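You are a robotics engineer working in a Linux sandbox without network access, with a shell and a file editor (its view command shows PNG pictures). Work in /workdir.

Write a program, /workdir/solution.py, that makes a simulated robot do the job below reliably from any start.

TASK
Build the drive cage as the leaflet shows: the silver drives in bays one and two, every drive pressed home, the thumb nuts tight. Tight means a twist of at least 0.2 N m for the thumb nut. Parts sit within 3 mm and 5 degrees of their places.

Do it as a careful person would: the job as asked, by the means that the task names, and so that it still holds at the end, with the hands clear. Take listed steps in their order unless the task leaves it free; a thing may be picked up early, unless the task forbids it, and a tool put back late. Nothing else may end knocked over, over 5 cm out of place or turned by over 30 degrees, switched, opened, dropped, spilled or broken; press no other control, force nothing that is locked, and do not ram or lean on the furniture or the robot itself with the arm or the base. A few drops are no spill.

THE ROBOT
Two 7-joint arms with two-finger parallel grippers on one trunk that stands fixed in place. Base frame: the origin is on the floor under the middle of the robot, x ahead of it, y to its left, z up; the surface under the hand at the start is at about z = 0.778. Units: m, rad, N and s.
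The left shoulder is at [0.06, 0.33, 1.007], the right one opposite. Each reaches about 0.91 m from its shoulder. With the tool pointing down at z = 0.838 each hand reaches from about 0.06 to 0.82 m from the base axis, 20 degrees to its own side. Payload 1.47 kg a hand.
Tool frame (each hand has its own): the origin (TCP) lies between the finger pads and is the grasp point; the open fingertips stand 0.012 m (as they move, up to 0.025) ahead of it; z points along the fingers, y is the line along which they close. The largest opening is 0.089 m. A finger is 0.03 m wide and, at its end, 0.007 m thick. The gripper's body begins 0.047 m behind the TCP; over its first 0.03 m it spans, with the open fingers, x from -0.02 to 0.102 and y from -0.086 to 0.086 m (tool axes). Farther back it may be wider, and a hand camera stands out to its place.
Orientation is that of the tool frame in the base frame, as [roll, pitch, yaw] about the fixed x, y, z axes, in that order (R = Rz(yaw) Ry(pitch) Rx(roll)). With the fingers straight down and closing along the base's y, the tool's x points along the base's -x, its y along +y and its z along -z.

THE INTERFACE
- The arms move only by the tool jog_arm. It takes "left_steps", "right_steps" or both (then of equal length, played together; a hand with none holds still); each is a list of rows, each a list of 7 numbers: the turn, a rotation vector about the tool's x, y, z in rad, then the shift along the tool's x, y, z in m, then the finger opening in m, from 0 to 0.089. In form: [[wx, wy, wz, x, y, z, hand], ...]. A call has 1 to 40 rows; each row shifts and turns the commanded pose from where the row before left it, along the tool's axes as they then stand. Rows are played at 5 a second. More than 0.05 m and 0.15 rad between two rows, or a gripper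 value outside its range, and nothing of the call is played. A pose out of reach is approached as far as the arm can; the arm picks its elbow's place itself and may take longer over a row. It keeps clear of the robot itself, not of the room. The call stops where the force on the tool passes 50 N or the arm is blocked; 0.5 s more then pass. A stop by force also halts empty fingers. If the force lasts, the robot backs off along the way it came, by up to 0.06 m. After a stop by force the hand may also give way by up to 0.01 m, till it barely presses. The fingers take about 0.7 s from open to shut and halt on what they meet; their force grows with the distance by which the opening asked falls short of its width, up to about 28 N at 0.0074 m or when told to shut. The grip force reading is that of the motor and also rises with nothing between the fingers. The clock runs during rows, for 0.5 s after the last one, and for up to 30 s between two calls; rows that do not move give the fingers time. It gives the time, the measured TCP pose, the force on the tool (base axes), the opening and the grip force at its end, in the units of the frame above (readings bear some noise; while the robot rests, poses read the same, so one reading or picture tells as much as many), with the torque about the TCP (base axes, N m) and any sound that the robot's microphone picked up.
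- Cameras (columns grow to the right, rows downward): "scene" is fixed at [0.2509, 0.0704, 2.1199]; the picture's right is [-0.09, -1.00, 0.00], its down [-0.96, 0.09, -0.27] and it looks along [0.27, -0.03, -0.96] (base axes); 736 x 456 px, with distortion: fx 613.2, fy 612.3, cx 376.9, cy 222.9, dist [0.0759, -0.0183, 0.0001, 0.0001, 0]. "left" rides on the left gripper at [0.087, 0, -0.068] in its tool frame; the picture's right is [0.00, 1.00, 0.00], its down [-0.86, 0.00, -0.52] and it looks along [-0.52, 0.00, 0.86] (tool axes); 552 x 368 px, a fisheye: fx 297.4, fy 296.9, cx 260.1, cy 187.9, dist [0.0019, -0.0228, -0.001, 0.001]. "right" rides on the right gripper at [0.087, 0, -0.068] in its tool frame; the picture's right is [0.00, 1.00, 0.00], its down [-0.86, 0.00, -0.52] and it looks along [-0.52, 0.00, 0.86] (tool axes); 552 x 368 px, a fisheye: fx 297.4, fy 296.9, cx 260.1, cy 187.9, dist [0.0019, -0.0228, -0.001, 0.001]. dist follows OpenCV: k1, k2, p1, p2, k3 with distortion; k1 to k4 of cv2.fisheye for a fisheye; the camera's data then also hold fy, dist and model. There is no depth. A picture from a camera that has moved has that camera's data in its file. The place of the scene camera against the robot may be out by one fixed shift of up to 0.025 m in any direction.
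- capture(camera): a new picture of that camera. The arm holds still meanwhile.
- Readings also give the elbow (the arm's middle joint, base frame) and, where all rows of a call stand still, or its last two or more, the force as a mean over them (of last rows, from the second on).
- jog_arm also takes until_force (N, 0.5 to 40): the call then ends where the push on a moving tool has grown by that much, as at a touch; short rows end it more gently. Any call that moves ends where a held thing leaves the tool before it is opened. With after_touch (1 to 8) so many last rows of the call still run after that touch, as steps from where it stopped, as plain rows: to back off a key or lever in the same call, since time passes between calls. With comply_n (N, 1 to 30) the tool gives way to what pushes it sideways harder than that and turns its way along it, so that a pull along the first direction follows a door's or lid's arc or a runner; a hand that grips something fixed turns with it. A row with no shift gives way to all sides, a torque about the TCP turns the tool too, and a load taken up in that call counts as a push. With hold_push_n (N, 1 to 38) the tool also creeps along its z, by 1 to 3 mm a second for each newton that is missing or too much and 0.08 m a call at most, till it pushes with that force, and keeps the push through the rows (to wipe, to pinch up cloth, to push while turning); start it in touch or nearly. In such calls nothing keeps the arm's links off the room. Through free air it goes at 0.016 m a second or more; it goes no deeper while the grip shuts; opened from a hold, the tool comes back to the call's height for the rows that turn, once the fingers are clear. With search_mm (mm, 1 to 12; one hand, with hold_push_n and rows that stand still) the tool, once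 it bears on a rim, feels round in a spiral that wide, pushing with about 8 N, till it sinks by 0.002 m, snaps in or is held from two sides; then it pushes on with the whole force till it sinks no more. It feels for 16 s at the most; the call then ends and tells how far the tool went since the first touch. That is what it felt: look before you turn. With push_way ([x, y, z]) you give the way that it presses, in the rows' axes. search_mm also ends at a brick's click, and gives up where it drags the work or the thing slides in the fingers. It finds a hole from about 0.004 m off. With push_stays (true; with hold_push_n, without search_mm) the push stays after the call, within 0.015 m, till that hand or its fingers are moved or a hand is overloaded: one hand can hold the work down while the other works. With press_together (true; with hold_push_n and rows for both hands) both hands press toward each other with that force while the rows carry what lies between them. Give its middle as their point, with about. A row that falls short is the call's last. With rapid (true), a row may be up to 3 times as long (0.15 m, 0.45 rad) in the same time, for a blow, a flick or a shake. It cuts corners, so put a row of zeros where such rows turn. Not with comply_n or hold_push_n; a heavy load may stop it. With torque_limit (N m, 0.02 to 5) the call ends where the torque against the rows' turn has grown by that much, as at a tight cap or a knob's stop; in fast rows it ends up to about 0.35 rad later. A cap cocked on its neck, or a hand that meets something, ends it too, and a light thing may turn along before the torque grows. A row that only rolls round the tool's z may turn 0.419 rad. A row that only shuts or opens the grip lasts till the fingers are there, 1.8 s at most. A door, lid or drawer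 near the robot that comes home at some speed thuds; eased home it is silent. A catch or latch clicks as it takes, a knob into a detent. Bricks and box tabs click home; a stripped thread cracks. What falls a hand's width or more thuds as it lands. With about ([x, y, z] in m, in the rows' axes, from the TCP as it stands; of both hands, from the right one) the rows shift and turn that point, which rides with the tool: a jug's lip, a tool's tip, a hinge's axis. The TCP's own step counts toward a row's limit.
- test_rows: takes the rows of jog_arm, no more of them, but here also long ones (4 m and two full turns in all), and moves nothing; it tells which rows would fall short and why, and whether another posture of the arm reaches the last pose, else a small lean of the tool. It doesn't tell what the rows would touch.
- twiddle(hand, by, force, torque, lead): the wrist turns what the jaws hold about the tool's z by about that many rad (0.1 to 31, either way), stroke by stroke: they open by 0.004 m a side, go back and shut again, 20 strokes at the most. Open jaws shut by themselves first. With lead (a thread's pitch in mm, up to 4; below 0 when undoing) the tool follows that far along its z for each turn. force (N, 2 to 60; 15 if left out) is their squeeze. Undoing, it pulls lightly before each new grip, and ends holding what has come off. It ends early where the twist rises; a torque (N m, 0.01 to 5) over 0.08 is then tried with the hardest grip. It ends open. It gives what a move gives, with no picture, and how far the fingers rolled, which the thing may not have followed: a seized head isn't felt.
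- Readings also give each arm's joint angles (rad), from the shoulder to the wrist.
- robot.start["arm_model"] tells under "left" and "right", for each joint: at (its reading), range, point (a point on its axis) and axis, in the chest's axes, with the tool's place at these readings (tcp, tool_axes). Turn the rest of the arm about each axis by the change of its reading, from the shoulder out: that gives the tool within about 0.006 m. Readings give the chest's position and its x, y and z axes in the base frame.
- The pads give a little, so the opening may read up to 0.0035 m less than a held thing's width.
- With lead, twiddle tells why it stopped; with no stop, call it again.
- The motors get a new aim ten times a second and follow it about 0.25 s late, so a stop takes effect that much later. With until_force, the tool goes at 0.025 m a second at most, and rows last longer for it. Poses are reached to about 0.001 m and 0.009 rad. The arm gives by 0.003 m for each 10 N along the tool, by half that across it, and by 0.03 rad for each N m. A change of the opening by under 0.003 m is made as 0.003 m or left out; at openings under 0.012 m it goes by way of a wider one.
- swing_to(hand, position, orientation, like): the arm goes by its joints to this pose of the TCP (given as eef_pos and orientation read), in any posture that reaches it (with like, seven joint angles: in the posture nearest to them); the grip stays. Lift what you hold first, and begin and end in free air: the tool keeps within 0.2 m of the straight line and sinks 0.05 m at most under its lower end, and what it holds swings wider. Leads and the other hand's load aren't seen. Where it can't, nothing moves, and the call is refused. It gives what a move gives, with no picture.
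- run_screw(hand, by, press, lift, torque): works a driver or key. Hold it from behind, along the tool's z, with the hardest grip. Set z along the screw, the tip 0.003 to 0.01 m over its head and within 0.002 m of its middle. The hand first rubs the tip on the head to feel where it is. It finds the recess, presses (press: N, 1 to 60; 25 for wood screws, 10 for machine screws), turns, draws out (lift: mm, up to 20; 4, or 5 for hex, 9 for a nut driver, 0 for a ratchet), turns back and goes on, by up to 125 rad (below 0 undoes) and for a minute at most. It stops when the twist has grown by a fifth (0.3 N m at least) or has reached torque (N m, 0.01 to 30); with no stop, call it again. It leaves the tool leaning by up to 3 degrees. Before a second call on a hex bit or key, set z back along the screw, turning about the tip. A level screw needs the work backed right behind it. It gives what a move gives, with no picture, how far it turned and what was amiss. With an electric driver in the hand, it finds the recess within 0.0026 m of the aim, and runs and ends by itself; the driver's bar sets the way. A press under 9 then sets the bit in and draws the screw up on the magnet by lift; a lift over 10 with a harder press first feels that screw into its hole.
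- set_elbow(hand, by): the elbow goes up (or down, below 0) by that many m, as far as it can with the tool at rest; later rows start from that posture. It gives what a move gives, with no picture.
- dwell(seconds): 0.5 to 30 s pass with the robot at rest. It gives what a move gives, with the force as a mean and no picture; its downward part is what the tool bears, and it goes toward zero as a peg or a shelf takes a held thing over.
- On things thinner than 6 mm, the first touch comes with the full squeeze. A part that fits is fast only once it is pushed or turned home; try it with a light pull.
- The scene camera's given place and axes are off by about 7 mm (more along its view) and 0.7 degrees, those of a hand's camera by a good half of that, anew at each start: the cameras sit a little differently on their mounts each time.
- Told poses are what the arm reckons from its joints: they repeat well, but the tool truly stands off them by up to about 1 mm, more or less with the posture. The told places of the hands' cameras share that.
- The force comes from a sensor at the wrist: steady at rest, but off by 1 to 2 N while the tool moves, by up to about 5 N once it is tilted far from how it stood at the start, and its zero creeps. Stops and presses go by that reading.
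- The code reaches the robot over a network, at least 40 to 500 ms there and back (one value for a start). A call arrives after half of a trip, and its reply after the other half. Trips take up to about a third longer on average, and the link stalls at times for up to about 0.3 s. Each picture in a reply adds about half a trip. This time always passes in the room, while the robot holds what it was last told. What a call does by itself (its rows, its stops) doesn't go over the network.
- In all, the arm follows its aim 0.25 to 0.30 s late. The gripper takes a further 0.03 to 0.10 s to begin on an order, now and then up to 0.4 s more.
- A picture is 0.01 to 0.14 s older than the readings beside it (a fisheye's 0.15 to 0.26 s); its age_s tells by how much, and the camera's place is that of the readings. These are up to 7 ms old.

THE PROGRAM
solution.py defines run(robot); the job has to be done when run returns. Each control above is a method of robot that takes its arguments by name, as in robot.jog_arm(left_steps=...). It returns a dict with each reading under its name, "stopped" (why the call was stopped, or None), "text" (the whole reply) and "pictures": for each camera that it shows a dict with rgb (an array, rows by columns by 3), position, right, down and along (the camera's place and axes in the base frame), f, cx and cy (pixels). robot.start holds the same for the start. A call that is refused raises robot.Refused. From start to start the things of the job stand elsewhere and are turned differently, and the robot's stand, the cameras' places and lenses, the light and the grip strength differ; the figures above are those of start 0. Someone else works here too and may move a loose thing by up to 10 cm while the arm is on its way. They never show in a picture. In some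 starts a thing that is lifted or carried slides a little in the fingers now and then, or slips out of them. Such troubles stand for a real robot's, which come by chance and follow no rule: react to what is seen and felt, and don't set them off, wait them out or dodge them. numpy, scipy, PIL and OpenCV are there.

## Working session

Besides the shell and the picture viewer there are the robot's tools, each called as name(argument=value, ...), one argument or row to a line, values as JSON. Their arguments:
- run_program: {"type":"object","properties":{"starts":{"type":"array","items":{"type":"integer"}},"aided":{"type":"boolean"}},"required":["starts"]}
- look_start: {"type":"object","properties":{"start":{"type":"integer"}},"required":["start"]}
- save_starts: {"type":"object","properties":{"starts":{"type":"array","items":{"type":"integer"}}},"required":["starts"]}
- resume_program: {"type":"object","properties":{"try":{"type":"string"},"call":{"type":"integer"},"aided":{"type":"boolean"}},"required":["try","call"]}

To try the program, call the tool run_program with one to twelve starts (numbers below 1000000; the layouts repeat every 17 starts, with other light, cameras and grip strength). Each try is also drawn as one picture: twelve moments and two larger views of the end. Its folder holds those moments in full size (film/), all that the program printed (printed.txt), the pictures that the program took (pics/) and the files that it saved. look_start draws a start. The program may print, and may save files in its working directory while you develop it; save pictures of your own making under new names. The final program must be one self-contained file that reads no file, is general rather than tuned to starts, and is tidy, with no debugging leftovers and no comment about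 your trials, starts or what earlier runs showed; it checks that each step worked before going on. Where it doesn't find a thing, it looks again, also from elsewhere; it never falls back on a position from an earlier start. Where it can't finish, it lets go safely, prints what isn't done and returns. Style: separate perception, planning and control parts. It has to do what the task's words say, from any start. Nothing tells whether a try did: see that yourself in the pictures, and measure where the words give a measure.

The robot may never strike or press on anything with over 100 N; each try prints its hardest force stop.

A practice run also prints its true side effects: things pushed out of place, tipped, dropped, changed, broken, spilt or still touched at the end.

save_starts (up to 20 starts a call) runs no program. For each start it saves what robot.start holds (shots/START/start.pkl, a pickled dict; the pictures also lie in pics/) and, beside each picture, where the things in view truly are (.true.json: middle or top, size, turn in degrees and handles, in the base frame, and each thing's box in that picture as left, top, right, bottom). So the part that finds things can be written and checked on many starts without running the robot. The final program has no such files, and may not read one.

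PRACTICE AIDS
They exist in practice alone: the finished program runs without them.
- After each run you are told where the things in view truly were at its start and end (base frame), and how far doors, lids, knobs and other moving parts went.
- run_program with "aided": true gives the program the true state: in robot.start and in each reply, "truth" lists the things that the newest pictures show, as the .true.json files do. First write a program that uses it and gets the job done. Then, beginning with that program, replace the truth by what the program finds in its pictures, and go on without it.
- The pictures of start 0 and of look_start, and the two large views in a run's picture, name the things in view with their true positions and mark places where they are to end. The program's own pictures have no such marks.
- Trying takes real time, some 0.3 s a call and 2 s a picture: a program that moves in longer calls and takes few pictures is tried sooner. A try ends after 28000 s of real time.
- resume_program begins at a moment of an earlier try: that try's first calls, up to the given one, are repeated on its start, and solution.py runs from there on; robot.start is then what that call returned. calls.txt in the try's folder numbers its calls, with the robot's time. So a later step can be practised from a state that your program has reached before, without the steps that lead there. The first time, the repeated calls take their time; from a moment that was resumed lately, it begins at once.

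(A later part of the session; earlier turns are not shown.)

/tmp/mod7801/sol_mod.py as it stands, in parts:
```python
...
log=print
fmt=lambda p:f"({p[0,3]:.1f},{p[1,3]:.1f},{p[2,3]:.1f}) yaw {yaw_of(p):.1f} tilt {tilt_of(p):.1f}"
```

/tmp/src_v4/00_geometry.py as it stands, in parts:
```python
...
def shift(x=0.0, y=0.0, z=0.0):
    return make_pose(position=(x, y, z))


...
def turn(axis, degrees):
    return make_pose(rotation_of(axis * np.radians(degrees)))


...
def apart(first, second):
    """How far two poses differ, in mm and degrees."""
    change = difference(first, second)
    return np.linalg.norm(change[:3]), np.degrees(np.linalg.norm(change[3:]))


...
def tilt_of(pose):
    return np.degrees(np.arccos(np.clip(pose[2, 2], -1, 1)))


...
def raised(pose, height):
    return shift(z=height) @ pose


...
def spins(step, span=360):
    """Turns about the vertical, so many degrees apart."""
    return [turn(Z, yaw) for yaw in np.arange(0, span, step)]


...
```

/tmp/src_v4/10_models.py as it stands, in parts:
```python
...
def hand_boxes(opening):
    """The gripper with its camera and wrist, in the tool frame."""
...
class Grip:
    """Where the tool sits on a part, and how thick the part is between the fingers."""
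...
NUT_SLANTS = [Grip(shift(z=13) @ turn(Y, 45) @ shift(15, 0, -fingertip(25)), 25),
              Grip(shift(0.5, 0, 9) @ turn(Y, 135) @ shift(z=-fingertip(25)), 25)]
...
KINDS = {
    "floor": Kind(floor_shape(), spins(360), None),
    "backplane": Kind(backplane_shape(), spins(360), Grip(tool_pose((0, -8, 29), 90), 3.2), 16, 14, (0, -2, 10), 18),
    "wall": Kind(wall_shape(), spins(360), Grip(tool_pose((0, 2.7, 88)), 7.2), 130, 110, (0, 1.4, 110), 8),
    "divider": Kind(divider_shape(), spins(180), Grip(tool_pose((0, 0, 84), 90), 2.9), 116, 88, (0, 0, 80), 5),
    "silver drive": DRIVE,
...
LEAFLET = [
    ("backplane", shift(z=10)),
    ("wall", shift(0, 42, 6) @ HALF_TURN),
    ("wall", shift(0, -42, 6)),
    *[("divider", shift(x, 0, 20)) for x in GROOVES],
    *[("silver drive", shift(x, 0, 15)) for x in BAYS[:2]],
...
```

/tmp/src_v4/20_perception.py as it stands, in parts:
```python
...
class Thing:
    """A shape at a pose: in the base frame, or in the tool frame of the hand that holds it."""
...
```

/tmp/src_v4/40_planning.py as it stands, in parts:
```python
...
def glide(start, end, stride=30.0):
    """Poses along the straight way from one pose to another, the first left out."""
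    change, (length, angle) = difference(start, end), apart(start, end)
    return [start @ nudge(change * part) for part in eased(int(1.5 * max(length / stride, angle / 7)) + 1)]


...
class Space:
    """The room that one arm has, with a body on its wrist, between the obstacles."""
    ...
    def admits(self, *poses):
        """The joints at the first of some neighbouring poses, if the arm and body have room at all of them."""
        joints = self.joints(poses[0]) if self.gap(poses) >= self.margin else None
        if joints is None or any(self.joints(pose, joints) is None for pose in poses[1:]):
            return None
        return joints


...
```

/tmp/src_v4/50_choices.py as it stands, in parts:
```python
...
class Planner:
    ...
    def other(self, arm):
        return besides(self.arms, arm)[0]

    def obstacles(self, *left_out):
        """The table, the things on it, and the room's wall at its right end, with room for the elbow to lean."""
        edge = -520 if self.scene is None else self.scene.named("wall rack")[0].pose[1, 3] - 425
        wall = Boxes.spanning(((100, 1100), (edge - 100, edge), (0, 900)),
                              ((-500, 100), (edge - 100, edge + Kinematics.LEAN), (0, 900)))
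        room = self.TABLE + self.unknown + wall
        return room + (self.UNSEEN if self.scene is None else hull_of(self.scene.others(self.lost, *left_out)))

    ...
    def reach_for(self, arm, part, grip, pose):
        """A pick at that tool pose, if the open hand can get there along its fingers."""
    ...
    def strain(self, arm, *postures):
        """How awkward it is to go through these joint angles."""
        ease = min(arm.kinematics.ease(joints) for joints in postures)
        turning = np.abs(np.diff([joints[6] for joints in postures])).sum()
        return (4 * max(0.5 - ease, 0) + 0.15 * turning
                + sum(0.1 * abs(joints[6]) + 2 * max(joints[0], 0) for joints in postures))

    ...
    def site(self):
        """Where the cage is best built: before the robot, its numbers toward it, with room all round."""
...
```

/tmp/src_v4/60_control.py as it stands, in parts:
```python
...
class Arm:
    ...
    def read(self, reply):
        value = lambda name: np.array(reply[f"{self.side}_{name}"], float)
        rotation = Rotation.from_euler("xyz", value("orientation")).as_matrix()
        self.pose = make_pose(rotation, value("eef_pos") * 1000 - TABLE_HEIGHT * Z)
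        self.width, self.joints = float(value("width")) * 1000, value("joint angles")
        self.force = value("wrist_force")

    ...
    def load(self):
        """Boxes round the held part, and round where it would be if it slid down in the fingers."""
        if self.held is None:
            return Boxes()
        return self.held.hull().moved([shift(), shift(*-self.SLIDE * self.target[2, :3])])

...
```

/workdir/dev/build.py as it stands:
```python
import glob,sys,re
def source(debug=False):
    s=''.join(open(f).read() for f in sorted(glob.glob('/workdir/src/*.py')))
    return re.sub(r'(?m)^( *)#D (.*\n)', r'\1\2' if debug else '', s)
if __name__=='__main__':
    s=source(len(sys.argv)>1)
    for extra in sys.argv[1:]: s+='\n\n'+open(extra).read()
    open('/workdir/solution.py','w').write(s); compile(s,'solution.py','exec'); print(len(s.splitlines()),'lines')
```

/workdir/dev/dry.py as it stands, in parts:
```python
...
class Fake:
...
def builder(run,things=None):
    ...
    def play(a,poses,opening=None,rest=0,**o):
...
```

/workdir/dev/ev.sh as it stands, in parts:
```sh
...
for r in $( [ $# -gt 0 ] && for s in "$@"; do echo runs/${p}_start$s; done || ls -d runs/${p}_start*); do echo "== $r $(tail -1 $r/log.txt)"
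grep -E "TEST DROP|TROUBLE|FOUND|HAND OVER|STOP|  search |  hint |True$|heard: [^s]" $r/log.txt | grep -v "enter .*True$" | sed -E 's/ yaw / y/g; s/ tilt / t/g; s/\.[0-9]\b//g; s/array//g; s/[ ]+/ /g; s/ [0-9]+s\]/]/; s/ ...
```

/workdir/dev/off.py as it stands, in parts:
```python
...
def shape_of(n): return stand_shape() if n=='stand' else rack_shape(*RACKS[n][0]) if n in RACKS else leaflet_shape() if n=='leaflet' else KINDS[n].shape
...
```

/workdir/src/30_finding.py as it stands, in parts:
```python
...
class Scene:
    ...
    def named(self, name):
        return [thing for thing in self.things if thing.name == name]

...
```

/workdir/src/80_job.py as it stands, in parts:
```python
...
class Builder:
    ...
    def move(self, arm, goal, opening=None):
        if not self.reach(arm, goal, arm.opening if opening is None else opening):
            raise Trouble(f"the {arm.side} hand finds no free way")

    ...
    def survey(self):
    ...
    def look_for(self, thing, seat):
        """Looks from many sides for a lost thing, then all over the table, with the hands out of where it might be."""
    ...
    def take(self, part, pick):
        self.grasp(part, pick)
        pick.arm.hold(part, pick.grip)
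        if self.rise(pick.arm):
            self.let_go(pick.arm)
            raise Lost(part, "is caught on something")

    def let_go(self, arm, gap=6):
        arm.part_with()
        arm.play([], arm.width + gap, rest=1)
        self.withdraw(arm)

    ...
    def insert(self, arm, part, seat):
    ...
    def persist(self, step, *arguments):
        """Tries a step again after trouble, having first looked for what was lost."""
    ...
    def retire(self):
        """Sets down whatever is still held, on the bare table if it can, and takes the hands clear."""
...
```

```bash
cd /workdir && cat dev/dry.py && cat > dev/exp_nut.py <<'EOF'
def spoiler(self,part,k):
    flip=shift(z=16)@turn(X,180)
    grips=[Grip(flip@NUT_SLANTS[0].pose@s,25) for s in spins(180)]
    picks=[p for arm in self.arms for g in grips for sy in KINDS['nut'].symmetries for p in [self.planner.reach_for(arm,part,g,part.pose@sy@g.pose)] if p]
    picks.sort(key=lambda p:self.planner.strain(p.arm,p.joints))
    for h in range(20,140,10):
        for pick in picks[:6]:
            arm=pick.arm; sp=Space(arm.kinematics,hand_boxes(37),self.planner.obstacles(part)+self.planner.at_home[self.planner.other(arm)],4)
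            for yaw,sg in itertools.product(range(0,360,30),(1,-1)):
                pose=shift(*part.pose[:2,3],h)@turn(Z,yaw)@turn(Y,sg*(125 if k%2==0 else 90))@shift(z=-8.5)@pick.grip.pose
                if sp.admits(pose,raised(pose,30)) is not None: return pick,pose
    log('no way to spoil',len(picks))
def build(self):
    self.survey(); self.persist(self.set_floor)
    self.screw_down=lambda *a:log('ON THE ROD')
    for k,(name,seat) in enumerate(LEAFLET[-4:]):
        part=min(self.scene.named(name), key=lambda part: apart(part.pose, self.scene.cage.pose)[0])
        found=spoiler(self,part,k)
        if not found: continue
        pick,pose=found; arm=pick.arm
        try:
            self.move(self.planner.other(arm),self.planner.other(arm).home)
            self.take(part,pick); self.move(arm,raised(pose,30)); arm.play(glide(arm.target,pose,5),rest=2); self.let_go(arm,12); log('TEST DROP',fmt(part.pose))
        except Trouble as e: log('TROUBLE in setup',e)
        try: self.look_for(part,None); self.persist(self.fit,part,seat)
        except Trouble as e: log('TROUBLE gave up',e); self.retire(); self.scene.things.remove(part) if part in self.scene.things else 0
Builder.build=build
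EOF
cat > /tmp/t.py <<'EOF'
import sys; sys.path.insert(0,'/workdir/dev')
from dry import *
exec(open('dev/exp_nut.py').read(),M.__dict__)
S=pickle.load(open('dev/scenes.pkl','rb')); M.log=print
for n in (0,3,9,5):
    B=builder(f'runs/xxx_start{n}',[Thing(a,shape_of(a),p) for a,p in S[n]]); sc=B.scene; sc.cage.pose=B.planner.site()
    for k,part in enumerate(sc.named('nut')):
        r=M.spoiler(B,part,k); print(n,k,r and (r[0].arm.side,r[1][:3,3].round(),round(tilt_of(r[1]))))
EOF
python3 /tmp/t.py
```

```text
"""kinematic dry run of the planning on saved surveys"""
import sys; sys.path.insert(0,'/workdir/dev')
from off import *
import sol_mod as M
M._time=time
class Fake:
    class Refused(Exception): pass
    def __init__(s,n): s.start=start_of(n)
def builder(run,things=None):
    n=int(run.split('start')[1]); B=Builder(Fake(n)); C=cams(n); B.rows=0; B.stray=0; B.low=999; B.fold=0; B.swings=0; B.elbows=0; B.expect=0
    B.scene=B.planner.scene=Scene(things or saved_things(run))
    for a in B.arms:
        a.camera=C[a.side]; a.pose=a.target=a.home; a.joints=a.kinematics.solve(a.home); a.width=a.opening=60
    def play(a,poses,opening=None,rest=0,**o):
        poses=list(poses); B.rows+=len(poses)+rest+2.5
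        for p,q in zip([a.target]+poses,poses):
            d=apart(p,q); assert d[0]<50 and (d[1]<8.5 or d[0]<1e-6),d
        if opening is not None: a.opening=opening; a.width=max(opening,B.expect) if opening<B.expect else opening
        if poses:
            a.pose=a.target=poses[-1]; j=a.joints
            for p in poses:
                for _ in range(3):
                    sl,e=a.kinematics.slopes(j,p); j=j+np.linalg.lstsq(sl.T,e,rcond=1e-4)[0]
                B.stray=max(B.stray,a.kinematics.stray(j)); B.low=min(B.low,a.kinematics.links(j).corners()[...,1].min()-B.scene.named('wall rack')[0].pose[1,3]+425); B.fold=max(B.fold,j[3])
                lo=a.kinematics.links(j).corners()[...,1].min(1)-B.scene.named('wall rack')[0].pose[1,3]+425
                if lo.min()<15: M.log('NEAR WALL',fmt(p),j,lo)
            a.joints=j; assert (j>a.kinematics.limits[:,0]).all() and (j<a.kinematics.limits[:,1]).all(),j
    Arm.play=play; Arm.look=lambda a:type('V',(),dict(tools={m.side:m.pose for m in B.arms}))
    Scene.confirm=Scene.measure_held=lambda *a:True
    def fis(s,v,part,seat): part.pose=s.cage.pose@seat; return 0
    Scene.find_in_guides=fis
    grasp=Builder.grasp
    def tk(part,pick): B.expect=pick.grip.width; grasp(B,part,pick); B.expect=25 if part.name=='nut' else B.expect
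    B.grasp=tk
    def sw(a,p): a.joints=a.kinematics.solve(p); B.swings+=1; B.rows+=7
    def el(a): B.elbows+=1; j=a.kinematics.solve(a.target,a.joints); a.joints=a.joints if j is None else j
    Arm.swing=sw; Arm.raise_elbow=el
    pass; Rig.call=lambda *a,**k:0; Arm.roll=lambda *a,**k:True; Arm.twiddle=lambda *a,**k:True
    def pr(part,seat):
        try: Builder.press(B,part,seat)
        except Lost: pass
    B.press=pr; B.survey=lambda:0
    return B
if __name__=='__main__':
    verbose=len(sys.argv)>2; S=pickle.load(open('dev/scenes.pkl','rb'))
    for n in eval(sys.argv[1]):
        if n not in S: continue
        L=[]; M.log=print if verbose else lambda *a:L.append(a)
        B=builder(f'start{n}',[Thing(a,shape_of(a),p) for a,p in S[n]]); t=time.time()
        try: B.build(); B.retire(); r='ok'
        except Exception as e:
            import traceback; r=str(e)+str([a for a in L if a[0]=='PART'][-1:])+traceback.format_exc().splitlines()[-4]
        print(n,r,'stray %.1f wall %.0f fold %.2f swings %d elbows %d'%(B.stray,B.low,B.fold,B.swings,B.elbows),'%.0f s cpu'%(time.time()-t),'%.0f s robot'%(B.rows/5),[a[3][:14] for a in L if a[0]=='SITE'],''.join(a[2][0] for a in L if a[0]=='PART'),[a[1] for a in L if a[0]=='TROUBLE'][:3],flush=True)
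0 0 ('right', array([412., -57., 113.]), 100)
0 1 ('right', array([ 440., -306.,   47.]), 135)
0 2 ('right', array([ 584., -314.,  113.]), 100)
0 3 ('right', array([ 432., -131.,   47.]), 135)
3 0 ('right', array([ 582., -230.,  113.]), 100)
3 1 ('right', array([ 435., -249.,   47.]), 135)
3 2 ('right', array([ 541., -241.,  113.]), 100)
3 3 ('right', array([ 547., -147.,   47.]), 135)
9 0 ('left', array([360., 149., 113.]), 100)
9 1 ('right', array([ 358., -385.,   47.]), 135)
9 2 ('right', array([ 678., -309.,  113.]), 100)
9 3 ('right', array([ 554., -280.,   47.]), 135)
5 0 ('right', array([ 643., -282.,  113.]), 100)
5 1 ('right', array([ 431., -219.,   47.]), 135)
5 2 ('right', array([568.,  85., 113.]), 100)
5 3 ('right', array([ 572., -210.,   47.]), 135)
```

```bash
cd /workdir && python3 dev/build.py dev/rec.py dev/exp_nut.py && (timeout 500 python3 dev/dry.py '[0,3,7]')
```

```text
2244 lines
0 ok stray 1.0 wall 103 fold 2.72 swings 58 elbows 0 30 s cpu 1040 s robot ['(420.0,90.0,0.'] lrrlllllllllllrllrr []
3 ok stray 1.3 wall 175 fold 2.87 swings 45 elbows 0 34 s cpu 992 s robot ['(420.0,0.0,0.0'] rrrlllllllllllrrrrr []
7 ok stray 1.0 wall 82 fold 2.82 swings 83 elbows 0 29 s cpu 1112 s robot ['(330.0,180.0,0'] lrrllllllllllllllrr []
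```

run_program(
  starts=[0,3,9,5],
  aided=true,
)

```text
start 0: the program ran to its end; ended at 2567 s after 893 calls; force stops 0; side effects: none; picture: runs/039_start0/film.png
truly, at the start (base frame, m): cage floor middle [0.62, 0.027, 0.843], turned 172.0 degrees; backplane middle [0.755, 0.01, 0.793], turned -90.0 degrees; grooved wall middle [0.704, -0.195, 0.837], turned -90.0 degrees; grooved wall middle [0.756, -0.195, 0.837], turned 90.0 degrees; divider middle [0.59, 0.335, 0.822], turned -90.0 degrees; divider middle [0.59, 0.299, 0.822], turned -90.0 degrees; divider middle [0.59, 0.263, 0.822], turned -90.0 degrees; divider middle [0.59, 0.227, 0.822], turned -90.0 degrees; divider middle [0.59, 0.191, 0.822], turned -90.0 degrees; divider middle [0.59, 0.155, 0.822], turned -90.0 degrees; cage cover middle [0.597, -0.173, 0.792], turned -89.0 degrees; flash drive middle [0.715, 0.199, 0.832], turned -90.0 degrees; flash drive middle [0.715, 0.337, 0.832], turned -90.0 degrees; disk drive middle [0.715, 0.153, 0.832], turned -90.0 degrees; disk drive middle [0.715, 0.245, 0.832], turned -90.0 degrees; disk drive middle [0.715, 0.291, 0.832], turned -90.0 degrees
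truly, at the end (base frame, m): cage floor middle [0.425, 0.091, 0.843], turned -92.0 degrees; backplane middle [0.755, 0.01, 0.793], turned -90.0 degrees; grooved wall middle [0.704, -0.195, 0.837], turned -90.0 degrees; grooved wall middle [0.756, -0.195, 0.837], turned 90.0 degrees; divider middle [0.59, 0.335, 0.822], turned -90.0 degrees; divider middle [0.59, 0.299, 0.822], turned -90.0 degrees; divider middle [0.59, 0.263, 0.822], turned -90.0 degrees; divider middle [0.59, 0.227, 0.822], turned -90.0 degrees; divider middle [0.59, 0.191, 0.822], turned -90.0 degrees; divider middle [0.59, 0.155, 0.822], turned -90.0 degrees; cage cover middle [0.597, -0.173, 0.792], turned -89.0 degrees; flash drive middle [0.715, 0.199, 0.832], turned -90.0 degrees; flash drive middle [0.715, 0.337, 0.832], turned -90.0 degrees; disk drive middle [0.715, 0.153, 0.832], turned -90.0 degrees; disk drive middle [0.715, 0.245, 0.832], turned -90.0 degrees; disk drive middle [0.715, 0.291, 0.832], turned -90.0 degrees
Trying again: the nut is not where it was.
Trying again: the nut is not where it was.
Trying again: the nut is not where it was.
Trying again: the nut is not where it was.
Trying again: the nut is not where it was.
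Trying again: neither hand can take the nut where it lies.
Trying again: neither hand can take the nut where it lies.
Trying again: neither hand can take the nut where it lies.
The cage is built, with its drives pressed home and its nuts tight.

start 3: the simulator could not run this start; take another

start 9: the program ran to its end; ended at 3737 s after 1143 calls; force stops 0; side effects: none; picture: runs/039_start9/film.png
truly, at the start (base frame, m): cage floor middle [0.523, 0.045, 0.843], turned 170.0 degrees; backplane middle [0.662, 0.045, 0.793], turned -88.0 degrees; grooved wall middle [0.604, -0.145, 0.837], turned -90.0 degrees; grooved wall middle [0.656, -0.145, 0.837], turned 90.0 degrees; divider middle [0.49, 0.385, 0.822], turned -90.0 degrees; divider middle [0.49, 0.349, 0.822], turned -90.0 degrees; divider middle [0.49, 0.313, 0.822], turned -90.0 degrees; divider middle [0.49, 0.277, 0.822], turned -90.0 degrees; divider middle [0.49, 0.241, 0.822], turned -90.0 degrees; divider middle [0.49, 0.205, 0.822], turned -90.0 degrees; cage cover middle [0.438, -0.196, 0.792], turned 78.0 degrees; flash drive middle [0.615, 0.249, 0.832], turned -90.0 degrees; flash drive middle [0.615, 0.387, 0.832], turned -90.0 degrees; disk drive middle [0.615, 0.203, 0.832], turned -90.0 degrees; disk drive middle [0.615, 0.295, 0.832], turned -90.0 degrees; disk drive middle [0.615, 0.341, 0.832], turned -90.0 degrees
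truly, at the end (base frame, m): cage floor middle [0.462, 0.017, 0.843], turned -92.0 degrees; backplane middle [0.662, 0.045, 0.793], turned -88.0 degrees; grooved wall middle [0.604, -0.145, 0.837], turned -90.0 degrees; grooved wall middle [0.656, -0.145, 0.837], turned 90.0 degrees; divider middle [0.49, 0.385, 0.822], turned -90.0 degrees; divider middle [0.49, 0.349, 0.822], turned -90.0 degrees; divider middle [0.49, 0.313, 0.822], turned -90.0 degrees; divider middle [0.49, 0.277, 0.822], turned -90.0 degrees; divider middle [0.49, 0.241, 0.822], turned -90.0 degrees; divider middle [0.49, 0.205, 0.822], turned -90.0 degrees; cage cover middle [0.438, -0.196, 0.792], turned 78.0 degrees; flash drive middle [0.615, 0.249, 0.832], turned -90.0 degrees; flash drive middle [0.615, 0.387, 0.832], turned -90.0 degrees; disk drive middle [0.615, 0.203, 0.832], turned -90.0 degrees; disk drive middle [0.615, 0.295, 0.832], turned -90.0 degrees; disk drive middle [0.615, 0.341, 0.832], turned -90.0 degrees
Trying again: the nut slipped out of the left hand.
Trying again: the nut is not where it was.
Trying again: the nut had to be put down.
Trying again: the nut is not where it was.
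Trying again: the nut is not where it was.
Trying again: the nut was missed by the fingers.
Trying again: neither hand can take the nut where it lies.
Trying again: neither hand can take the nut where it lies.
Trying again: neither hand can take the nut where it lies.
Trying again: neither hand can take the nut where it lies.
Trying again: neither hand can take the nut where it lies.
Trying again: the nut is not where it was.
Trying again: the nut is not where it was.
Trying again: neither hand can take the nut where it lies.
Trying again: neither hand can take the nut where it lies.
Trying again: neither hand can take the nut where it lies.
Trying again: neither hand can take the nut where it lies.
Trying again: neither hand can take the nut where it lies.
Trying again: neither hand can take the nut where it lies.
Trying again: the nut is not where it was.
Trying again: the nut is not where it was.
Trying again: the nut is not where it was.
Trying again: the nut is not where it was.
Trying again: neither hand can take the nut where it lies.
Trying again: neither hand can take the nut where it lies.
Trying again: neither hand can take the nut where it lies.
Trying again: neither hand can take the nut where it lies.
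The cage is built, with its drives pressed home and its nuts tight.

start 5: the program ran to its end; ended at 4827 s after 1500 calls; force stops 0; side effects: none; picture: runs/039_start5/film.png
truly, at the start (base frame, m): cage floor middle [0.446, 0.1, 0.843], turned 171.0 degrees; backplane middle [0.712, 0.097, 0.793], turned -95.0 degrees; grooved wall middle [0.654, -0.095, 0.837], turned -90.0 degrees; grooved wall middle [0.706, -0.095, 0.837], turned 90.0 degrees; divider middle [0.54, 0.435, 0.822], turned -90.0 degrees; divider middle [0.54, 0.399, 0.822], turned -90.0 degrees; divider middle [0.54, 0.363, 0.822], turned -90.0 degrees; divider middle [0.54, 0.327, 0.822], turned -90.0 degrees; divider middle [0.54, 0.291, 0.822], turned -90.0 degrees; divider middle [0.54, 0.255, 0.822], turned -90.0 degrees; cage cover middle [0.472, -0.083, 0.792], turned -98.0 degrees; flash drive middle [0.665, 0.299, 0.832], turned -90.0 degrees; flash drive middle [0.665, 0.437, 0.832], turned -90.0 degrees; disk drive middle [0.665, 0.253, 0.832], turned -90.0 degrees; disk drive middle [0.665, 0.345, 0.832], turned -90.0 degrees; disk drive middle [0.665, 0.391, 0.832], turned -90.0 degrees
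truly, at the end (base frame, m): cage floor middle [0.365, 0.132, 0.843], turned -87.0 degrees; backplane middle [0.712, 0.097, 0.793], turned -95.0 degrees; grooved wall middle [0.654, -0.095, 0.837], turned -90.0 degrees; grooved wall middle [0.706, -0.095, 0.837], turned 90.0 degrees; divider middle [0.54, 0.435, 0.822], turned -90.0 degrees; divider middle [0.54, 0.399, 0.822], turned -90.0 degrees; divider middle [0.54, 0.363, 0.822], turned -90.0 degrees; divider middle [0.54, 0.327, 0.822], turned -90.0 degrees; divider middle [0.54, 0.291, 0.822], turned -90.0 degrees; divider middle [0.54, 0.255, 0.822], turned -90.0 degrees; cage cover middle [0.472, -0.083, 0.792], turned -98.0 degrees; flash drive middle [0.665, 0.299, 0.832], turned -90.0 degrees; flash drive middle [0.665, 0.437, 0.832], turned -90.0 degrees; disk drive middle [0.665, 0.253, 0.832], turned -90.0 degrees; disk drive middle [0.665, 0.345, 0.832], turned -90.0 degrees; disk drive middle [0.665, 0.391, 0.832], turned -90.0 degrees
Trying again: the nut had to be put down.
Trying again: the nut had to be put down.
Trying again: the nut had to be put down.
Trying again: the nut had to be put down.
Trying again: the nut had to be put down.
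Trying again: the nut had to be put down.
Trying again: the nut had to be put down.
Trying again: the nut had to be put down.
Trying again: the nut is not where it was.
Trying again: the nut had to be put down.
Trying again: the nut is not where it was.
Trying again: the nut had to be put down.
Trying again: the nut had to be put down.
Trying again: the nut had to be put down.
Trying again: the nut had to be put down.
Trying again: the nut is not where it was.
Trying again: the nut had to be put down.
Trying again: the nut had to be put down.
Trying again: the nut had to be put down.
Trying again: the nut had to be put down.
Trying again: the nut had to be put down.
Trying again: the nut had to be put down.
Trying again: the nut had to be put down.
Trying again: the nut had to be put down.
The cage is built, with its drives pressed home and its nuts tight.
```

```bash
cd /workdir; for s in 0 9; do echo == $s; grep -E "TEST DROP|TROUBLE|FOUND|HAND OVER|STOP|PART|ON THE ROD|confirm nut|grip nut" runs/039_start$s/log.txt | sed -E 's/ yaw / y/g; s/ tilt / t/g; s/array//g; s/[ ]+/ /g; s/ [0-9]+s\]/]/; s/.(middle|truth).,//g' | uniq -f1 | cut -c1-130; done
```

```text
== 0
[71] confirm nut 0.79 [-0.7 -0.2 0.2 0. 0. -0. ]
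[74] grip nut 25.5 [-0.2 -0.1 0.2]
[80] TEST DROP (442.3,-57.6,126.4) y0.2 t124.9
[132] FOUND nut (437.1,-20.5,0.8) y16.2 t0.9 ( ([437. , -20.6, 9.3]),  None)
[134] PART nut left (438.6,-27.0,30.8) y-73.6 t164.5 25.0 37 False
[145] confirm nut 0.69 [ 0.5 0.3 -0.1 0. 0. -0. ]
[148] grip nut 25.3 [-0.1 0.2 0. ]
[166] ON THE ROD
[178] confirm nut 0.79 [-0.8 -0.4 0.3 0. 0. -0. ]
[181] grip nut 26.0 [0.4 0.2 1. ]
[188] TEST DROP (401.1,-131.4,40.0) y66.9 t89.9
[230] FOUND nut (389.9,-129.5,0.6) y65.0 t1.3 ( ([ 390. , -129.7, 9.1]),  None)
[233] PART nut left (390.1,-130.1,27.6) y-55.0 t178.7 25.0 37 False
[249] confirm nut 0.74 [-0.1 -0.7 -0.2 -0. -0. -0. ]
[252] grip nut 26.0 [ 0. 0.5 -0.1]
[265] STOP stopped in row 40 (left hand): it sank and bears again, or is held from two sides; the commanded pose is now t
[269] ON THE ROD
[279] confirm nut 0.78 [-0.4 -0.6 0.2 0. -0. -0. ]
[282] grip nut 24.400000000000002 [-0.4 -0.3 0.6]
[288] TEST DROP (410.8,-309.2,126.0) y-149.8 t125.4
[340] FOUND nut (457.6,-270.1,-0.4) y148.4 t1.2 ( ([ 457.7, -270.2, 8.1]),  None)
[352] PART nut right (458.0,-270.5,26.6) y-1.6 t178.8 25.0 37 False
[355] confirm nut 0.80 [-0.4 0.4 0. 0. -0. -0. ]
[358] grip nut 24.400000000000002 [-0.2 0.3 0.7]
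[371] ON THE ROD
[389] confirm nut 0.77 [-0. -0.6 0.3 0. -0. 0. ]
[392] grip nut 25.5 [-0.4 0. 0.6]
[398] TEST DROP (599.7,-341.0,40.5) y59.0 t89.9
[526] FOUND nut (434.9,-609.6,32.3) y-176.2 t125.8 ( ([ 434.7, -602.7, 27.3]),  None)
[526] PART nut right (433.2,-590.3,39.4) y91.4 t144.0 25.2 37.2 False
[528] confirm nut 0.05 [ 0. 0.1 -0.6 0. 0. 0. ]
[528] TROUBLE the nut is not where it was
[624] FOUND nut (438.2,-608.5,33.4) y-179.7 t125.0 ( ([ 438.1, -601.5, 28.5]),  None)
[624] PART nut right (438.2,-589.3,49.3) y90.4 t160.0 25.2 37.2 False
[626] confirm nut 0.13 [-0.1 -0. 0.3 0. 0. -0. ]
[626] TROUBLE the nut is not where it was
[725] FOUND nut (440.1,-610.2,31.1) y176.5 t128.0 ( ([ 440.2, -603.5, 25.8]),  None)
[725] PART nut right (441.9,-592.7,42.9) y88.0 t156.7 25.2 37.2 False
[727] confirm nut 0.14 [-1.2 0.1 0.8 -0. -0.2 0. ]
[727] TROUBLE the nut is not where it was
[820] FOUND nut (442.3,-606.7,35.7) y177.7 t127.1 ( ([ 442.2, -600. , 30.5]),  None)
[820] PART nut right (443.6,-591.7,44.6) y89.5 t157.3 25.2 37.2 False
[822] confirm nut 0.09 [-0.4 0.2 1. -0. 0.1 0. ]
[822] TROUBLE the nut is not where it was
[843] FOUND nut (619.4,-491.9,142.9) y-17.1 t176.9 ( ([ 618.9, -491.8, 134.4]),  None)
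[843] PART nut right (618.6,-485.1,158.2) y-74.3 t135.9 25.0 37 False
[845] confirm nut 0.02 [ 0.6 -0.7 0. 0. 0. -0. ]
[845] TROUBLE the nut is not where it was
[887] FOUND nut (446.5,-625.7,16.7) y5.1 t138.0 ( ([ 446.3, -620.1, 10.4]),  None)
[887] TROUBLE neither hand can take the nut where it lies
[887] TROUBLE gave up no further try is left
== 9
[61] confirm nut 0.73 [-0.2 -0.2 0.2 -0. 0. 0. ]
[64] grip nut 14.1 [ 0.5 -2.4 -3.3]
[66] TROUBLE in setup the nut was missed by the fingers
[105] FOUND nut (412.6,177.3,0.1) y65.3 t1.6 ( ([412.5, 177. , 8.6]),  None)
[108] PART nut left (412.4,176.5,27.1) y5.3 t178.4 25.0 37 False
[114] confirm nut 0.78 [ 0.1 -0.2 0.2 0. 0. -0. ]
[117] grip nut 24.299999999999997 [-0.1 -0.3 -0.5]
[119] STOP stopped in row 8 (left hand): the held thing left the tool; the commanded pose is now the measured one
[119] TROUBLE the nut slipped out of the left hand
[271] FOUND nut (270.9,320.8,95.6) y171.1 t38.1 ( ([265.7, 320.9, 102.3]),  None)
[271] PART nut left (261.4,320.4,117.4) y-5.7 t172.1 25.2 37.2 False
[279] confirm nut 0.11 [ 0.4 -1.1 0.2 -0.1 0. 0. ]
[279] TROUBLE the nut is not where it was
[333] FOUND nut (367.7,155.9,12.6) y63.6 t90.0 ( ([375.7, 153. , 12.6]),  None)
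[333] PART nut left (375.7,153.0,25.9) y69.8 t180.0 11.0 23.0 False
[348] confirm nut 0.47 [-0.1 0.6 0.5 -0. -0. 0. ]
[351] grip nut 14.1 [-0.9 -0.8 1. ]
[362] TROUBLE the nut had to be put down
[410] FOUND nut (277.3,154.4,12.6) y-18.7 t90.0 ( ([280.1, 162.5, 12.6]),  None)
[410] PART nut left (286.1,179.5,29.7) y-109.4 t135.0 25.0 37 False
[414] confirm nut 0.48 [-0.1 0.2 -0.2 -0.2 -0. 0. ]
[417] grip nut 24.0 [ 0.5 -2.8 -4.5]
[435] ON THE ROD
[441] confirm nut 0.71 [-0.2 -0.5 0.3 0. -0. -0. ]
[444] grip nut 25.2 [-0.4 0.2 -0.6]
[451] TEST DROP (581.4,-264.1,40.1) y-156.7 t89.9
[489] FOUND nut (759.3,-98.6,106.6) y36.4 t23.2 ( ([762.5, -97.9, 114.4]),  None)
[489] PART nut right (762.7,-97.1,130.2) y6.5 t157.8 25.2 37.2 False
[492] confirm nut 0.02 [-0.4 0.1 -0. -0. -0. 0. ]
[492] TROUBLE the nut is not where it was
[534] FOUND nut (780.1,29.9,14.4) y99.7 t116.7 ( ([772.6, 28.7, 10.6]),  (([ 697., -298., 7.]), -20.0, 0))
[534] PART nut right (756.0,25.4,34.3) y-170.9 t153.3 25.2 37.2 False
[538] confirm nut 0.16 [-0.4 0.3 -0.1 -0. -0.1 0. ]
[538] TROUBLE the nut is not where it was
[582] FOUND nut (759.0,211.3,62.2) y-87.5 t90.4 ( ([767.5, 211.6, 62.1]),  None)
[582] PART nut left (751.9,203.0,86.3) y-14.9 t132.5 25.2 37.2 False
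[589] confirm nut 0.38 [-1.2 -0. 0.2 0. 0.4 0. ]
[592] grip nut 14.4 [ 0.9 -0.3 -0.4]
[594] TROUBLE the nut was missed by the fingers
[642] FOUND nut (793.5,23.0,12.6) y100.5 t90.0 ( ([785.1, 21.4, 12.6]),  None)
[642] TROUBLE neither hand can take the nut where it lies
[642] TROUBLE gave up no further try is left
[657] confirm nut 0.70 [-0.4 -0.6 0.3 0. -0. 0. ]
[660] grip nut 25.5 [ 0. 0.6 -0.5]
[667] TEST DROP (703.3,-293.8,124.5) y30.0 t125.1
[704] FOUND nut (515.7,-112.6,46.7) y93.4 t151.9 ( ([ 515.6, -116.6, 39.2]),  None)
[704] PART nut right (516.3,-111.6,63.4) y91.6 t162.9 25.0 37 False
[708] confirm nut 0.02 [ 0.8 0.7 -0. -0. 0. 0. ]
[708] TROUBLE the nut is not where it was
[748] FOUND nut (706.3,81.9,118.9) y77.2 t27.1 ( ([709.8, 83.5, 126.5]),  None)
[751] PART nut left (709.0,91.2,150.8) y-10.9 t162.1 25.0 37 False
[754] confirm nut 0.19 [-0.1 -1.1 -0.4 0. 0. -0. ]
[754] TROUBLE the nut is not where it was
[791] FOUND nut (734.3,218.0,7.8) y5.1 t74.6 ( ([742.5, 217.9, 10.1]),  None)
[791] TROUBLE neither hand can take the nut where it lies
[791] TROUBLE gave up no further try is left
[798] confirm nut 0.67 [-0.7 -0.6 0.3 -0. 0. -0. ]
[801] grip nut 26.1 [-0.5 1.6 1.1]
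[808] TEST DROP (326.7,-385.3,40.5) y-39.1 t89.9
[945] FOUND nut (602.1,423.5,111.3) y31.6 t82.5 ( ([602.1, 415. , 112.4]),  None)
[945] PART nut left (603.6,439.4,116.0) y103.4 t126.4 25.0 37 False
[947] confirm nut 0.05 [-0.2 -1.5 -0.3 0.1 -0. -0. ]
[947] TROUBLE the nut is not where it was
[980] FOUND nut (414.7,607.9,16.4) y-157.2 t155.8 ( ([414. , 604.5, 8.7]),  None)
[980] PART nut left (415.5,607.7,33.1) y83.6 t158.9 25.0 37 False
[983] confirm nut 0.07 [-0.8 0.2 -0.1 -0. -0. 0. ]
[983] TROUBLE the nut is not where it was
[1018] FOUND nut (594.8,421.9,37.1) y0.4 t27.2 ( ([594.9, 418. , 44.7]),  (([ 614., -250., 12.]), -22.0, 90))
[1021] PART nut left (595.1,418.0,70.2) y90.4 t179.0 25.0 37 False
[1024] confirm nut 0.15 [-0. -1.3 0.5 0. -0. -0. ]
[1024] TROUBLE the nut is not where it was
[1108] FOUND nut (776.7,278.4,101.9) y60.0 t165.2 ( ([774.8, 279.3, 93.7]),  (([ 614., -250., 12.]), -22.0, 90))
[1108] PART nut left (755.3,277.2,115.7) y-2.7 t162.3 25.2 37.2 False
[1110] confirm nut 0.07 [-0.8 1. 0.1 0. 0. 0. ]
[1110] TROUBLE the nut is not where it was
[1136] FOUND nut (744.9,216.1,12.7) y89.7 t90.2 ( ([753.4, 216. , 12.6]),  (([ 614., -250., 12.]), -22.0, 90))
[1136] TROUBLE neither hand can take the nut where it lies
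[1136] TROUBLE gave up no further try is left
```

```bash
cd /workdir && for s in 5; do echo == $s; grep -E "TEST DROP|TROUBLE|FOUND|HAND OVER|STOP|PART|ON THE ROD" runs/039_start$s/log.txt | sed -E 's/ yaw / y/g; s/ tilt / t/g; s/array//g; s/[ ]+/ /g; s/ [0-9]+s\]/]/; s/.(middle|truth).,//g; s/\.[0-9]\b//g' | uniq -f1 | cut -c1-110 | head -70; done; cat dev/off.py dev/h.py
```

```text
== 5
[69] TEST DROP (593,98,124) y30 t125
[109] FOUND nut (506,145,12) y61 t179 ( ([506, 145, 4]),  None)
[109] PART nut left (506,145,26) y-28 t179 25 37 False
[123] TROUBLE the nut had to be put down
[161] FOUND nut (560,120,12) y-34 t179 ( ([560, 120, 4]),  None)
[161] PART nut left (560,119,26) y-34 t179 25 37 False
[175] TROUBLE the nut had to be put down
[209] FOUND nut (560,119,12) y-41 t179 ( ([560, 119, 4]),  None)
[209] PART nut left (560,119,26) y-11 t179 25 37 False
[222] TROUBLE the nut had to be put down
[255] FOUND nut (559,119,12) y-23 t178 ( ([559, 119, 4]),  None)
[255] PART nut left (559,119,26) y-23 t178 25 37 False
[269] TROUBLE the nut had to be put down
[306] FOUND nut (559,120,13) y142 t179 ( ([559, 120, 4]),  None)
[306] PART nut left (559,120,26) y-37 t179 25 37 False
[321] TROUBLE the nut had to be put down
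[351] FOUND nut (560,120,12) y-53 t179 ( ([560, 120, 4]),  None)
[351] PART nut left (559,120,26) y-23 t179 25 37 False
[365] TROUBLE the nut had to be put down
[405] FOUND nut (560,120,12) y-34 t179 ( ([560, 120, 4]),  None)
[405] PART nut left (560,119,26) y-34 t179 25 37 False
[419] TROUBLE the nut had to be put down
[458] FOUND nut (560,119,12) y-48 t179 ( ([560, 119, 4]),  None)
[458] PART nut left (560,119,26) y-18 t179 25 37 False
[471] TROUBLE the nut had to be put down
[471] TROUBLE gave up no further try is left
[495] TEST DROP (404,-234,40) y148 t90
[546] FOUND nut (612,-88,16) y-91 t141 ( ([607, -88, 10]),  None)
[546] PART nut right (606,-88,31) y178 t173 25 37 False
[550] TROUBLE the nut is not where it was
[592] FOUND nut (424,-268,12) y-27 t90 ( ([ 432. , -264, 12]),  None)
[592] PART nut right (432,-264,25) y116 t180 11 23 False
[603] TROUBLE the nut had to be put down
[656] FOUND nut (423,-307,11) y-94 t91 ( ([ 419, -299, 11]),  None)
[656] PART nut right (419,-299,28) y-151 t178 11 23 False
[658] TROUBLE the nut is not where it was
[714] FOUND nut (422,-306,11) y-143 t90 ( ([ 418, -299, 11]),  None)
[714] PART nut right (419,-298,28) y-151 t176 11 23 False
[724] TROUBLE the nut had to be put down
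[772] FOUND nut (425,-296,12) y118 t90 ( ([ 417, -300, 12. ]),  None)
[772] PART nut right (418,-300,28) y-61 t176 11 23 False
[782] TROUBLE the nut had to be put down
[819] FOUND nut (420,-293,12) y-150 t90 ( ([ 424, -300, 12]),  None)
[819] PART nut right (424,-300,25) y29 t180 11 23 False
[829] TROUBLE the nut had to be put down
[877] FOUND nut (414,-304,12) y125 t90 ( ([ 421, -299, 12. ]),  None)
[877] PART nut right (423,-301,29) y120 t172 11 23 False
[889] TROUBLE the nut had to be put down
[940] FOUND nut (424,-305,11) y-41 t91 ( ([ 420, -298, 11]),  None)
[940] PART nut right (420,-298,28) y-147 t178 11 23 False
[942] TROUBLE the nut is not where it was
[942] TROUBLE gave up no further try is left
[962] TEST DROP (571,-240,124) y-90 t125
[1006] FOUND nut (571,-183,-0) y123 t0 ( ([ 571, -183, 8. ]),  None)
[1015] PART nut right (571,-183,26) y63 t179 25 37 False
[1036] ON THE ROD
[1051] TEST DROP (669,-275,40) y-129 t90
[1097] FOUND nut (641,-267,12) y54 t179 ( ([ 642. , -267, 4]),  None)
[1097] PART nut right (641,-267,26) y24 t179 25 37 False
[1107] TROUBLE the nut had to be put down
[1162] FOUND nut (560,-300,12) y3 t179 ( ([ 560, -300, 4]),  None)
[1162] PART nut right (560,-300,26) y3 t179 25 37 False
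[1172] TROUBLE the nut had to be put down
[1220] FOUND nut (561,-301,12) y-10 t179 ( ([ 561. , -301, 4]),  None)
[1220] PART nut right (560,-301,26) y-10 t179 25 37 False
[1230] TROUBLE the nut had to be put down
[1265] FOUND nut (559,-300,12) y-26 t179 ( ([ 559, -300, 4]),  None)
[1265] PART nut right (559,-300,26) y3 t179 25 37 False
[1275] TROUBLE the nut had to be put down
[1319] FOUND nut (560,-301,12) y-5 t179 ( ([ 560, -301, 4]),  None)
"""offline helpers: from off import * gives the program's names too"""
import os; os.environ["OPENBLAS_NUM_THREADS"]="1"; os.environ["OMP_NUM_THREADS"]="1"
import sys,json,glob,time,pickle; sys.path.insert(0,'/workdir/dev')
import build
_d=f'/tmp/mod{os.getpid()}'; os.makedirs(_d,exist_ok=True); open(_d+'/sol_mod.py','w').write(build.source(True)+'\nlog=print\nfmt=lambda p:f"({p[0,3]:.1f},{p[1,3]:.1f},{p[2,3]:.1f}) yaw {yaw_of(p):.1f} tilt {tilt_of(p):.1f}"'); sys.path.insert(0,_d)
from sol_mod import *
np.set_printoptions(precision=2,suppress=True,linewidth=200)
def pic(f):
    p=json.load(open(f[:-4]+'.json')); p['rgb']=cv2.imread(f)[:,:,::-1].copy(); return p
def start_of(n): return pickle.load(open(f'/workdir/shots/{n%17}/start.pkl','rb'))
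def rtool(r,side): return make_pose(Rotation.from_euler('xyz',r[side+'_orientation']).as_matrix(),np.array(r[side+'_eef_pos'])*1000-778*Z)
def cams(n,run=None):
    s=start_of(n); return {k:Camera(k,pic(f'{run}/pics/000_{k}.png') if run else s['pictures'][k],rtool(s,k)) for k in ('left','right')}
def view(C,f,w=None):
    k='left' if 'left' in f.split('/')[-1] else 'right'; v=View(C[k],pic(f),{},Boxes()); v.file=f; v.w=w
    if w is not None and 'hand_boxes' in globals(): v.hands=hand_boxes(w).moved(v.pose)
    return v
def overlay(v,things,others=(),scale=3,crop=None,g=1.0,reach=2,pad=12):
    im=cv2.resize(np.clip(v.image**g*255,0,255).astype(np.uint8)[:,:,::-1],None,fx=scale,fy=scale,interpolation=cv2.INTER_CUBIC).copy(); allp=[]
    for _,t,seen in sightings([v],things,others):
        P,off,st,_=measure(v,t,seen,reach); T=t.shape.outline(t.pose_in(v),v.eye[:3,3])[1][seen]
        a=v.project(P); d=unit(v.project(P+0.1*T)-a); allp.append(a)
        for ai,di,o,s in zip(a,d,off,st):
            q=s*np.exp(-(o/1.2)**2); c=(0,255,0) if q>0.5 else (0,255,255) if q>0.2 else (0,0,255)
            p0,p1=(((ai+k*di+0.5)*scale-0.5)*16 for k in (-0.9,0.9)); cv2.line(im,tuple(p0.astype(int)),tuple(p1.astype(int)),c,1,cv2.LINE_AA,4)
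    if crop is None and allp:
        a=np.concatenate(allp); crop=[*np.maximum(a.min(0)-pad,0),*(a.max(0)+pad)]
    if crop is not None and crop!='all':
        x0,y0,x1,y1=(int(c*scale) for c in crop); im=im[y0:y1,x0:x1]
    return im
def sheet(ims,out='/tmp/a.png',width=1400):
    rows=[[]]
    for i in ims:
        i=cv2.copyMakeBorder(i[:,:width-3],0,3,0,3,0)
        if sum(j.shape[1] for j in rows[-1])+i.shape[1]>width: rows.append([])
        rows[-1].append(i)
    R=[]
    for r in rows:
        H=max(i.shape[0] for i in r); R.append(np.hstack([cv2.copyMakeBorder(i,0,H-i.shape[0],0,0,0) for i in r]))
    W=max(r.shape[1] for r in R); cv2.imwrite(out,np.vstack([cv2.copyMakeBorder(r,0,0,0,W-r.shape[1],0) for r in R]))
def fmt(p): return f'({p[0,3]:.1f},{p[1,3]:.1f},{p[2,3]:.1f}) yaw {yaw_of(p):.1f} tilt {tilt_of(p):.1f}'
def truths(n): return json.load(open(f'/workdir/shots/{n%17}/pics/000_scene.true.json'))['things']
def ortho(v,pose,ax,val,ur,vr,s=5,g=1,grid=10):
    u=np.arange(ur[0]*s,ur[1]*s+1)/s; w=np.arange(vr[1]*s,vr[0]*s-1,-1)/s
    U,V=np.meshgrid(u,w); W=np.full_like(U,val)
    vs=v if isinstance(v,list) else [v]
    P=apply(pose,np.stack({'z':(U,V,W),'y':(U,W,V),'x':(W,U,V)}[ax],-1))
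    im=np.mean([cv2.remap(x.image[:,:,::-1].copy(),x.project(P).astype(np.float32),None,cv2.INTER_CUBIC) for x in vs],0)
    im=np.clip(im,0,1)**g; lo,hi=np.percentile(im,[0.5,99.5]); im=np.clip((im-lo)/(hi-lo)*255,0,255).astype(np.uint8).copy()
    for a in range(int(np.ceil(ur[0]/grid))*grid,int(ur[1])+1,grid):
        cv2.putText(im,str(a),(int((a-ur[0])*s)-8,10),0,0.35,(0,255,255),1)
        for b in range(int(np.ceil(vr[0]/grid))*grid,int(vr[1])+1,grid):
            cv2.drawMarker(im,(int((a-ur[0])*s),int((vr[1]-b)*s)),(0,0,255),cv2.MARKER_CROSS,5,1)
    for b in range(int(np.ceil(vr[0]/grid))*grid,int(vr[1])+1,grid): cv2.putText(im,str(b),(0,int((vr[1]-b)*s)+4),0,0.35,(0,255,255),1)
    return im
TOLD=make_pose(Rotation.from_matrix(np.array([[0,1,0],[-0.856,0,-0.517],[-0.517,0,0.856]]).T).as_matrix(),(86.8,0,-67.6))@nudge([-0.43,0.1,0.11,0.00022,0.00174,0.00015])
def cams(n,run=None):
    s=start_of(n); return {k:Camera(k,p,picture_pose(p)@inverse(TOLD)) for k in ('left','right') for p in [pic(f'{run}/pics/000_{k}.png') if run else s['pictures'][k]]}
def mount_err(c): return difference(c.told_mount,c.pose)*[1,1,1,1e3,1e3,1e3]
def audit(pairs,others=(),reach=3,fold=None,minn=25):
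    """pairs: (views, thing). per straight edge (folded by symmetry): the shift in mm that fits best"""
    G={}
    for views,th in pairs:
        S=th.shape.samples
        for v,_,seen in sightings(views,[th],[o for o in others if o is not th]):
            P,off,st,g=measure(v,th,seen,reach); g=g@th.pose_in(v)[:3,:3]
            for s,o,w,gi in zip(S[seen],off,st,g):
                a=np.abs(s[3:6]).argmax()
                if abs(s[3+a])<0.999: continue
                p=s[:3].copy(); gi=gi.copy(); p[a]=0
                for k in (fold or ()):
                    if p[k]<0: p[k]*=-1; gi[k]*=-1
                if s[12]: G.setdefault(('post',abs(s[12])),[]).append((o,w,np.array([np.linalg.norm(gi)*-np.sign(s[12])*np.sign(gi@np.cross(s[:3]-apply(inverse(th.pose_in(v)),v.eye[:3,3]),s[3:6])*(1 if not fold else 0) or 1),0,0]))); continue
                G.setdefault(('xyz'[a],*np.round(p,1)),[]).append((o,w,gi))
    for k,L in sorted(G.items(),key=str):
        if len(L)<minn or k[0]=='post': continue
        o,w,g=(np.array(x) for x in zip(*L)); x=np.zeros(3)
        for sc in (2,1,0.7,0.7):
            ww=w/(1+((o-g@x)/sc)**2); H=g.T*ww@g+np.eye(3)*3; x=np.linalg.solve(H,g.T@(ww*o))
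        print('  ',k[0],np.array(k[1:]),'n',len(L),'str %.2f in %.2f'%(w.mean(),(w*np.exp(-((o-g@x)/1.2)**2)).mean()),'shift',np.round(x,1)+0,'sd',np.round(np.sqrt(np.diag(np.linalg.inv(H)))*(np.array(list('xyz'))!=k[0]),1))
def load2():
    D=pickle.load(open('/workdir/dev/fit2.pkl','rb')); C=cams(2); V={}
    for k in C: C[k].pose=D['C'][k]
    for k,(f,p) in D['V'].items(): V[k]=view(C,f,89); V[k].pose=p
    sh=dict(floor=floor_shape,bp=backplane_shape,w=wall_shape,cover=cover_shape,div=divider_shape,dr=drive_shape,rw=lambda:rack_shape(166,88,24),rdiv=lambda:rack_shape(212,94,24),rdr=lambda:rack_shape(226,92,29))
    return C,V,{n:Thing(n,sh[n.rstrip('0123456789')](),p) for n,p in D['T'].items()}
def survey_views(run,n,w=None):
    C=cams(n,run); fs=[f for f in sorted(glob.glob(run+'/pics/*_[lr]*.png')) if '/000_' not in f]
    return C,[view(C,f,w) for f in fs]
def load(run):
    R=pickle.load(open(run+'/rec.pkl','rb')); fs=[f for f in sorted(glob.glob(run+'/pics/*_[lr]*.png'),key=lambda f:int(f.split('/')[-1].split('_')[0])) if '/000_' not in f]
    for s,f in zip(R['shots'],fs): s['file']=f
    return R
def shot_view(C,s):
    k=s['side']; p=pic(s['file'])
    if k not in C: C[k]=Camera(k,p,s['tools'][k]); C[k].told_mount=C[k].pose
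    v=View(C[k],p,s['tools'],sum((hand_boxes(s['widths'][j]).moved(s['tools'][j]) for j in s['tools']),Boxes())); v.file=s['file']; v.n=s['n']; return v
def true_pose(t): return shift(t['centre'][0]*1e3,t['centre'][1]*1e3,(t['centre'][2]-t['size'][2]/2)*1e3-778)@turn(Z,t['yaw'])
def saved_things(run):
    P,T,C=pickle.load(open(run+'/fit.pkl','rb'))
    return [Thing(n,shape_of(n),p) for n,p in T]+[Thing('stand',stand_shape(),at_height(p,0)) for n,p in T if n=='backplane']
def shape_of(n): return stand_shape() if n=='stand' else rack_shape(*RACKS[n][0]) if n in RACKS else leaflet_shape() if n=='leaflet' else KINDS[n].shape
def state(R,*ns):
    """views at these call numbers and the scene as believed before the first"""
    S=[s for s in R['shots'] if s['n'] in ns]; C={}; V=[shot_view(C,s) for s in S]
    for k in C: C[k].pose=S[0]['mounts'][k]
    sc=Scene([Thing(n,shape_of(n),p,h) for n,p,h in S[0]['things']])
    for n,seat in S[0]['fitted']: sc.cage.shape=sc.cage.shape.joined(shape_of(n),seat)
    return V,sc,S
def held_of(sc): return next(t for t in sc.things if t.holder)
def truth_of(S,name): return [(np.array(t['centre'])*1e3-778*Z,t['yaw'],t['tilt']) for s in S[:1] for t in s['truth'] or [] if name in t['name']]
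import sys; sys.path.insert(0,'/workdir/dev')
from dry import *
def restore(run,n=None):
    """a dry builder in the state of a shot"""
    R=load(run); s=[x for x in R['shots'] if n is None or x['n']<=n][-1]
    V,sc,S=state(R,s['n']); B=builder(run,sc.things); B.scene=B.planner.scene=sc
    for a in B.arms:
        a.pose=a.target=s['tools'][a.side]; a.joints=s['joints'][a.side]; a.width=a.opening=min(s['widths'][a.side],89); a.held=next((t for t in sc.things if t.holder==a.side),None)
    B.done=len(s['fitted']); B.shot=s
    return B
```

```bash
cd /workdir && cat > /tmp/t.py <<'EOF'
import sys; sys.path.insert(0,'/workdir/dev')
from off import *
for s in (0,9,5):
    R=load(f'runs/039_start{s}')
    last=None
    for sh in R['shots']:
        T=sorted((tuple((np.array(t['centre'])*1e3-778*Z).round().astype(int).tolist()),t['tilt']) for t in sh['truth'] or [] if 'nut' in t['name'])
        if T and T!=last: print(s,sh['n'],T); last=T
EOF
python3 /tmp/t.py | cut -c1-150 | head -70; ls runs/039_start0/film | head -20
```

```text
9 503 [((697, -298, 7), 0)]
9 817 [((614, -250, 12), 90)]
00_0s.png
01_58s.png
02_149s.png
03_220s.png
04_362s.png
05_560s.png
06_874s.png
07_1145s.png
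08_1430s.png
09_1688s.png
10_2080s.png
11_2567s.png
```

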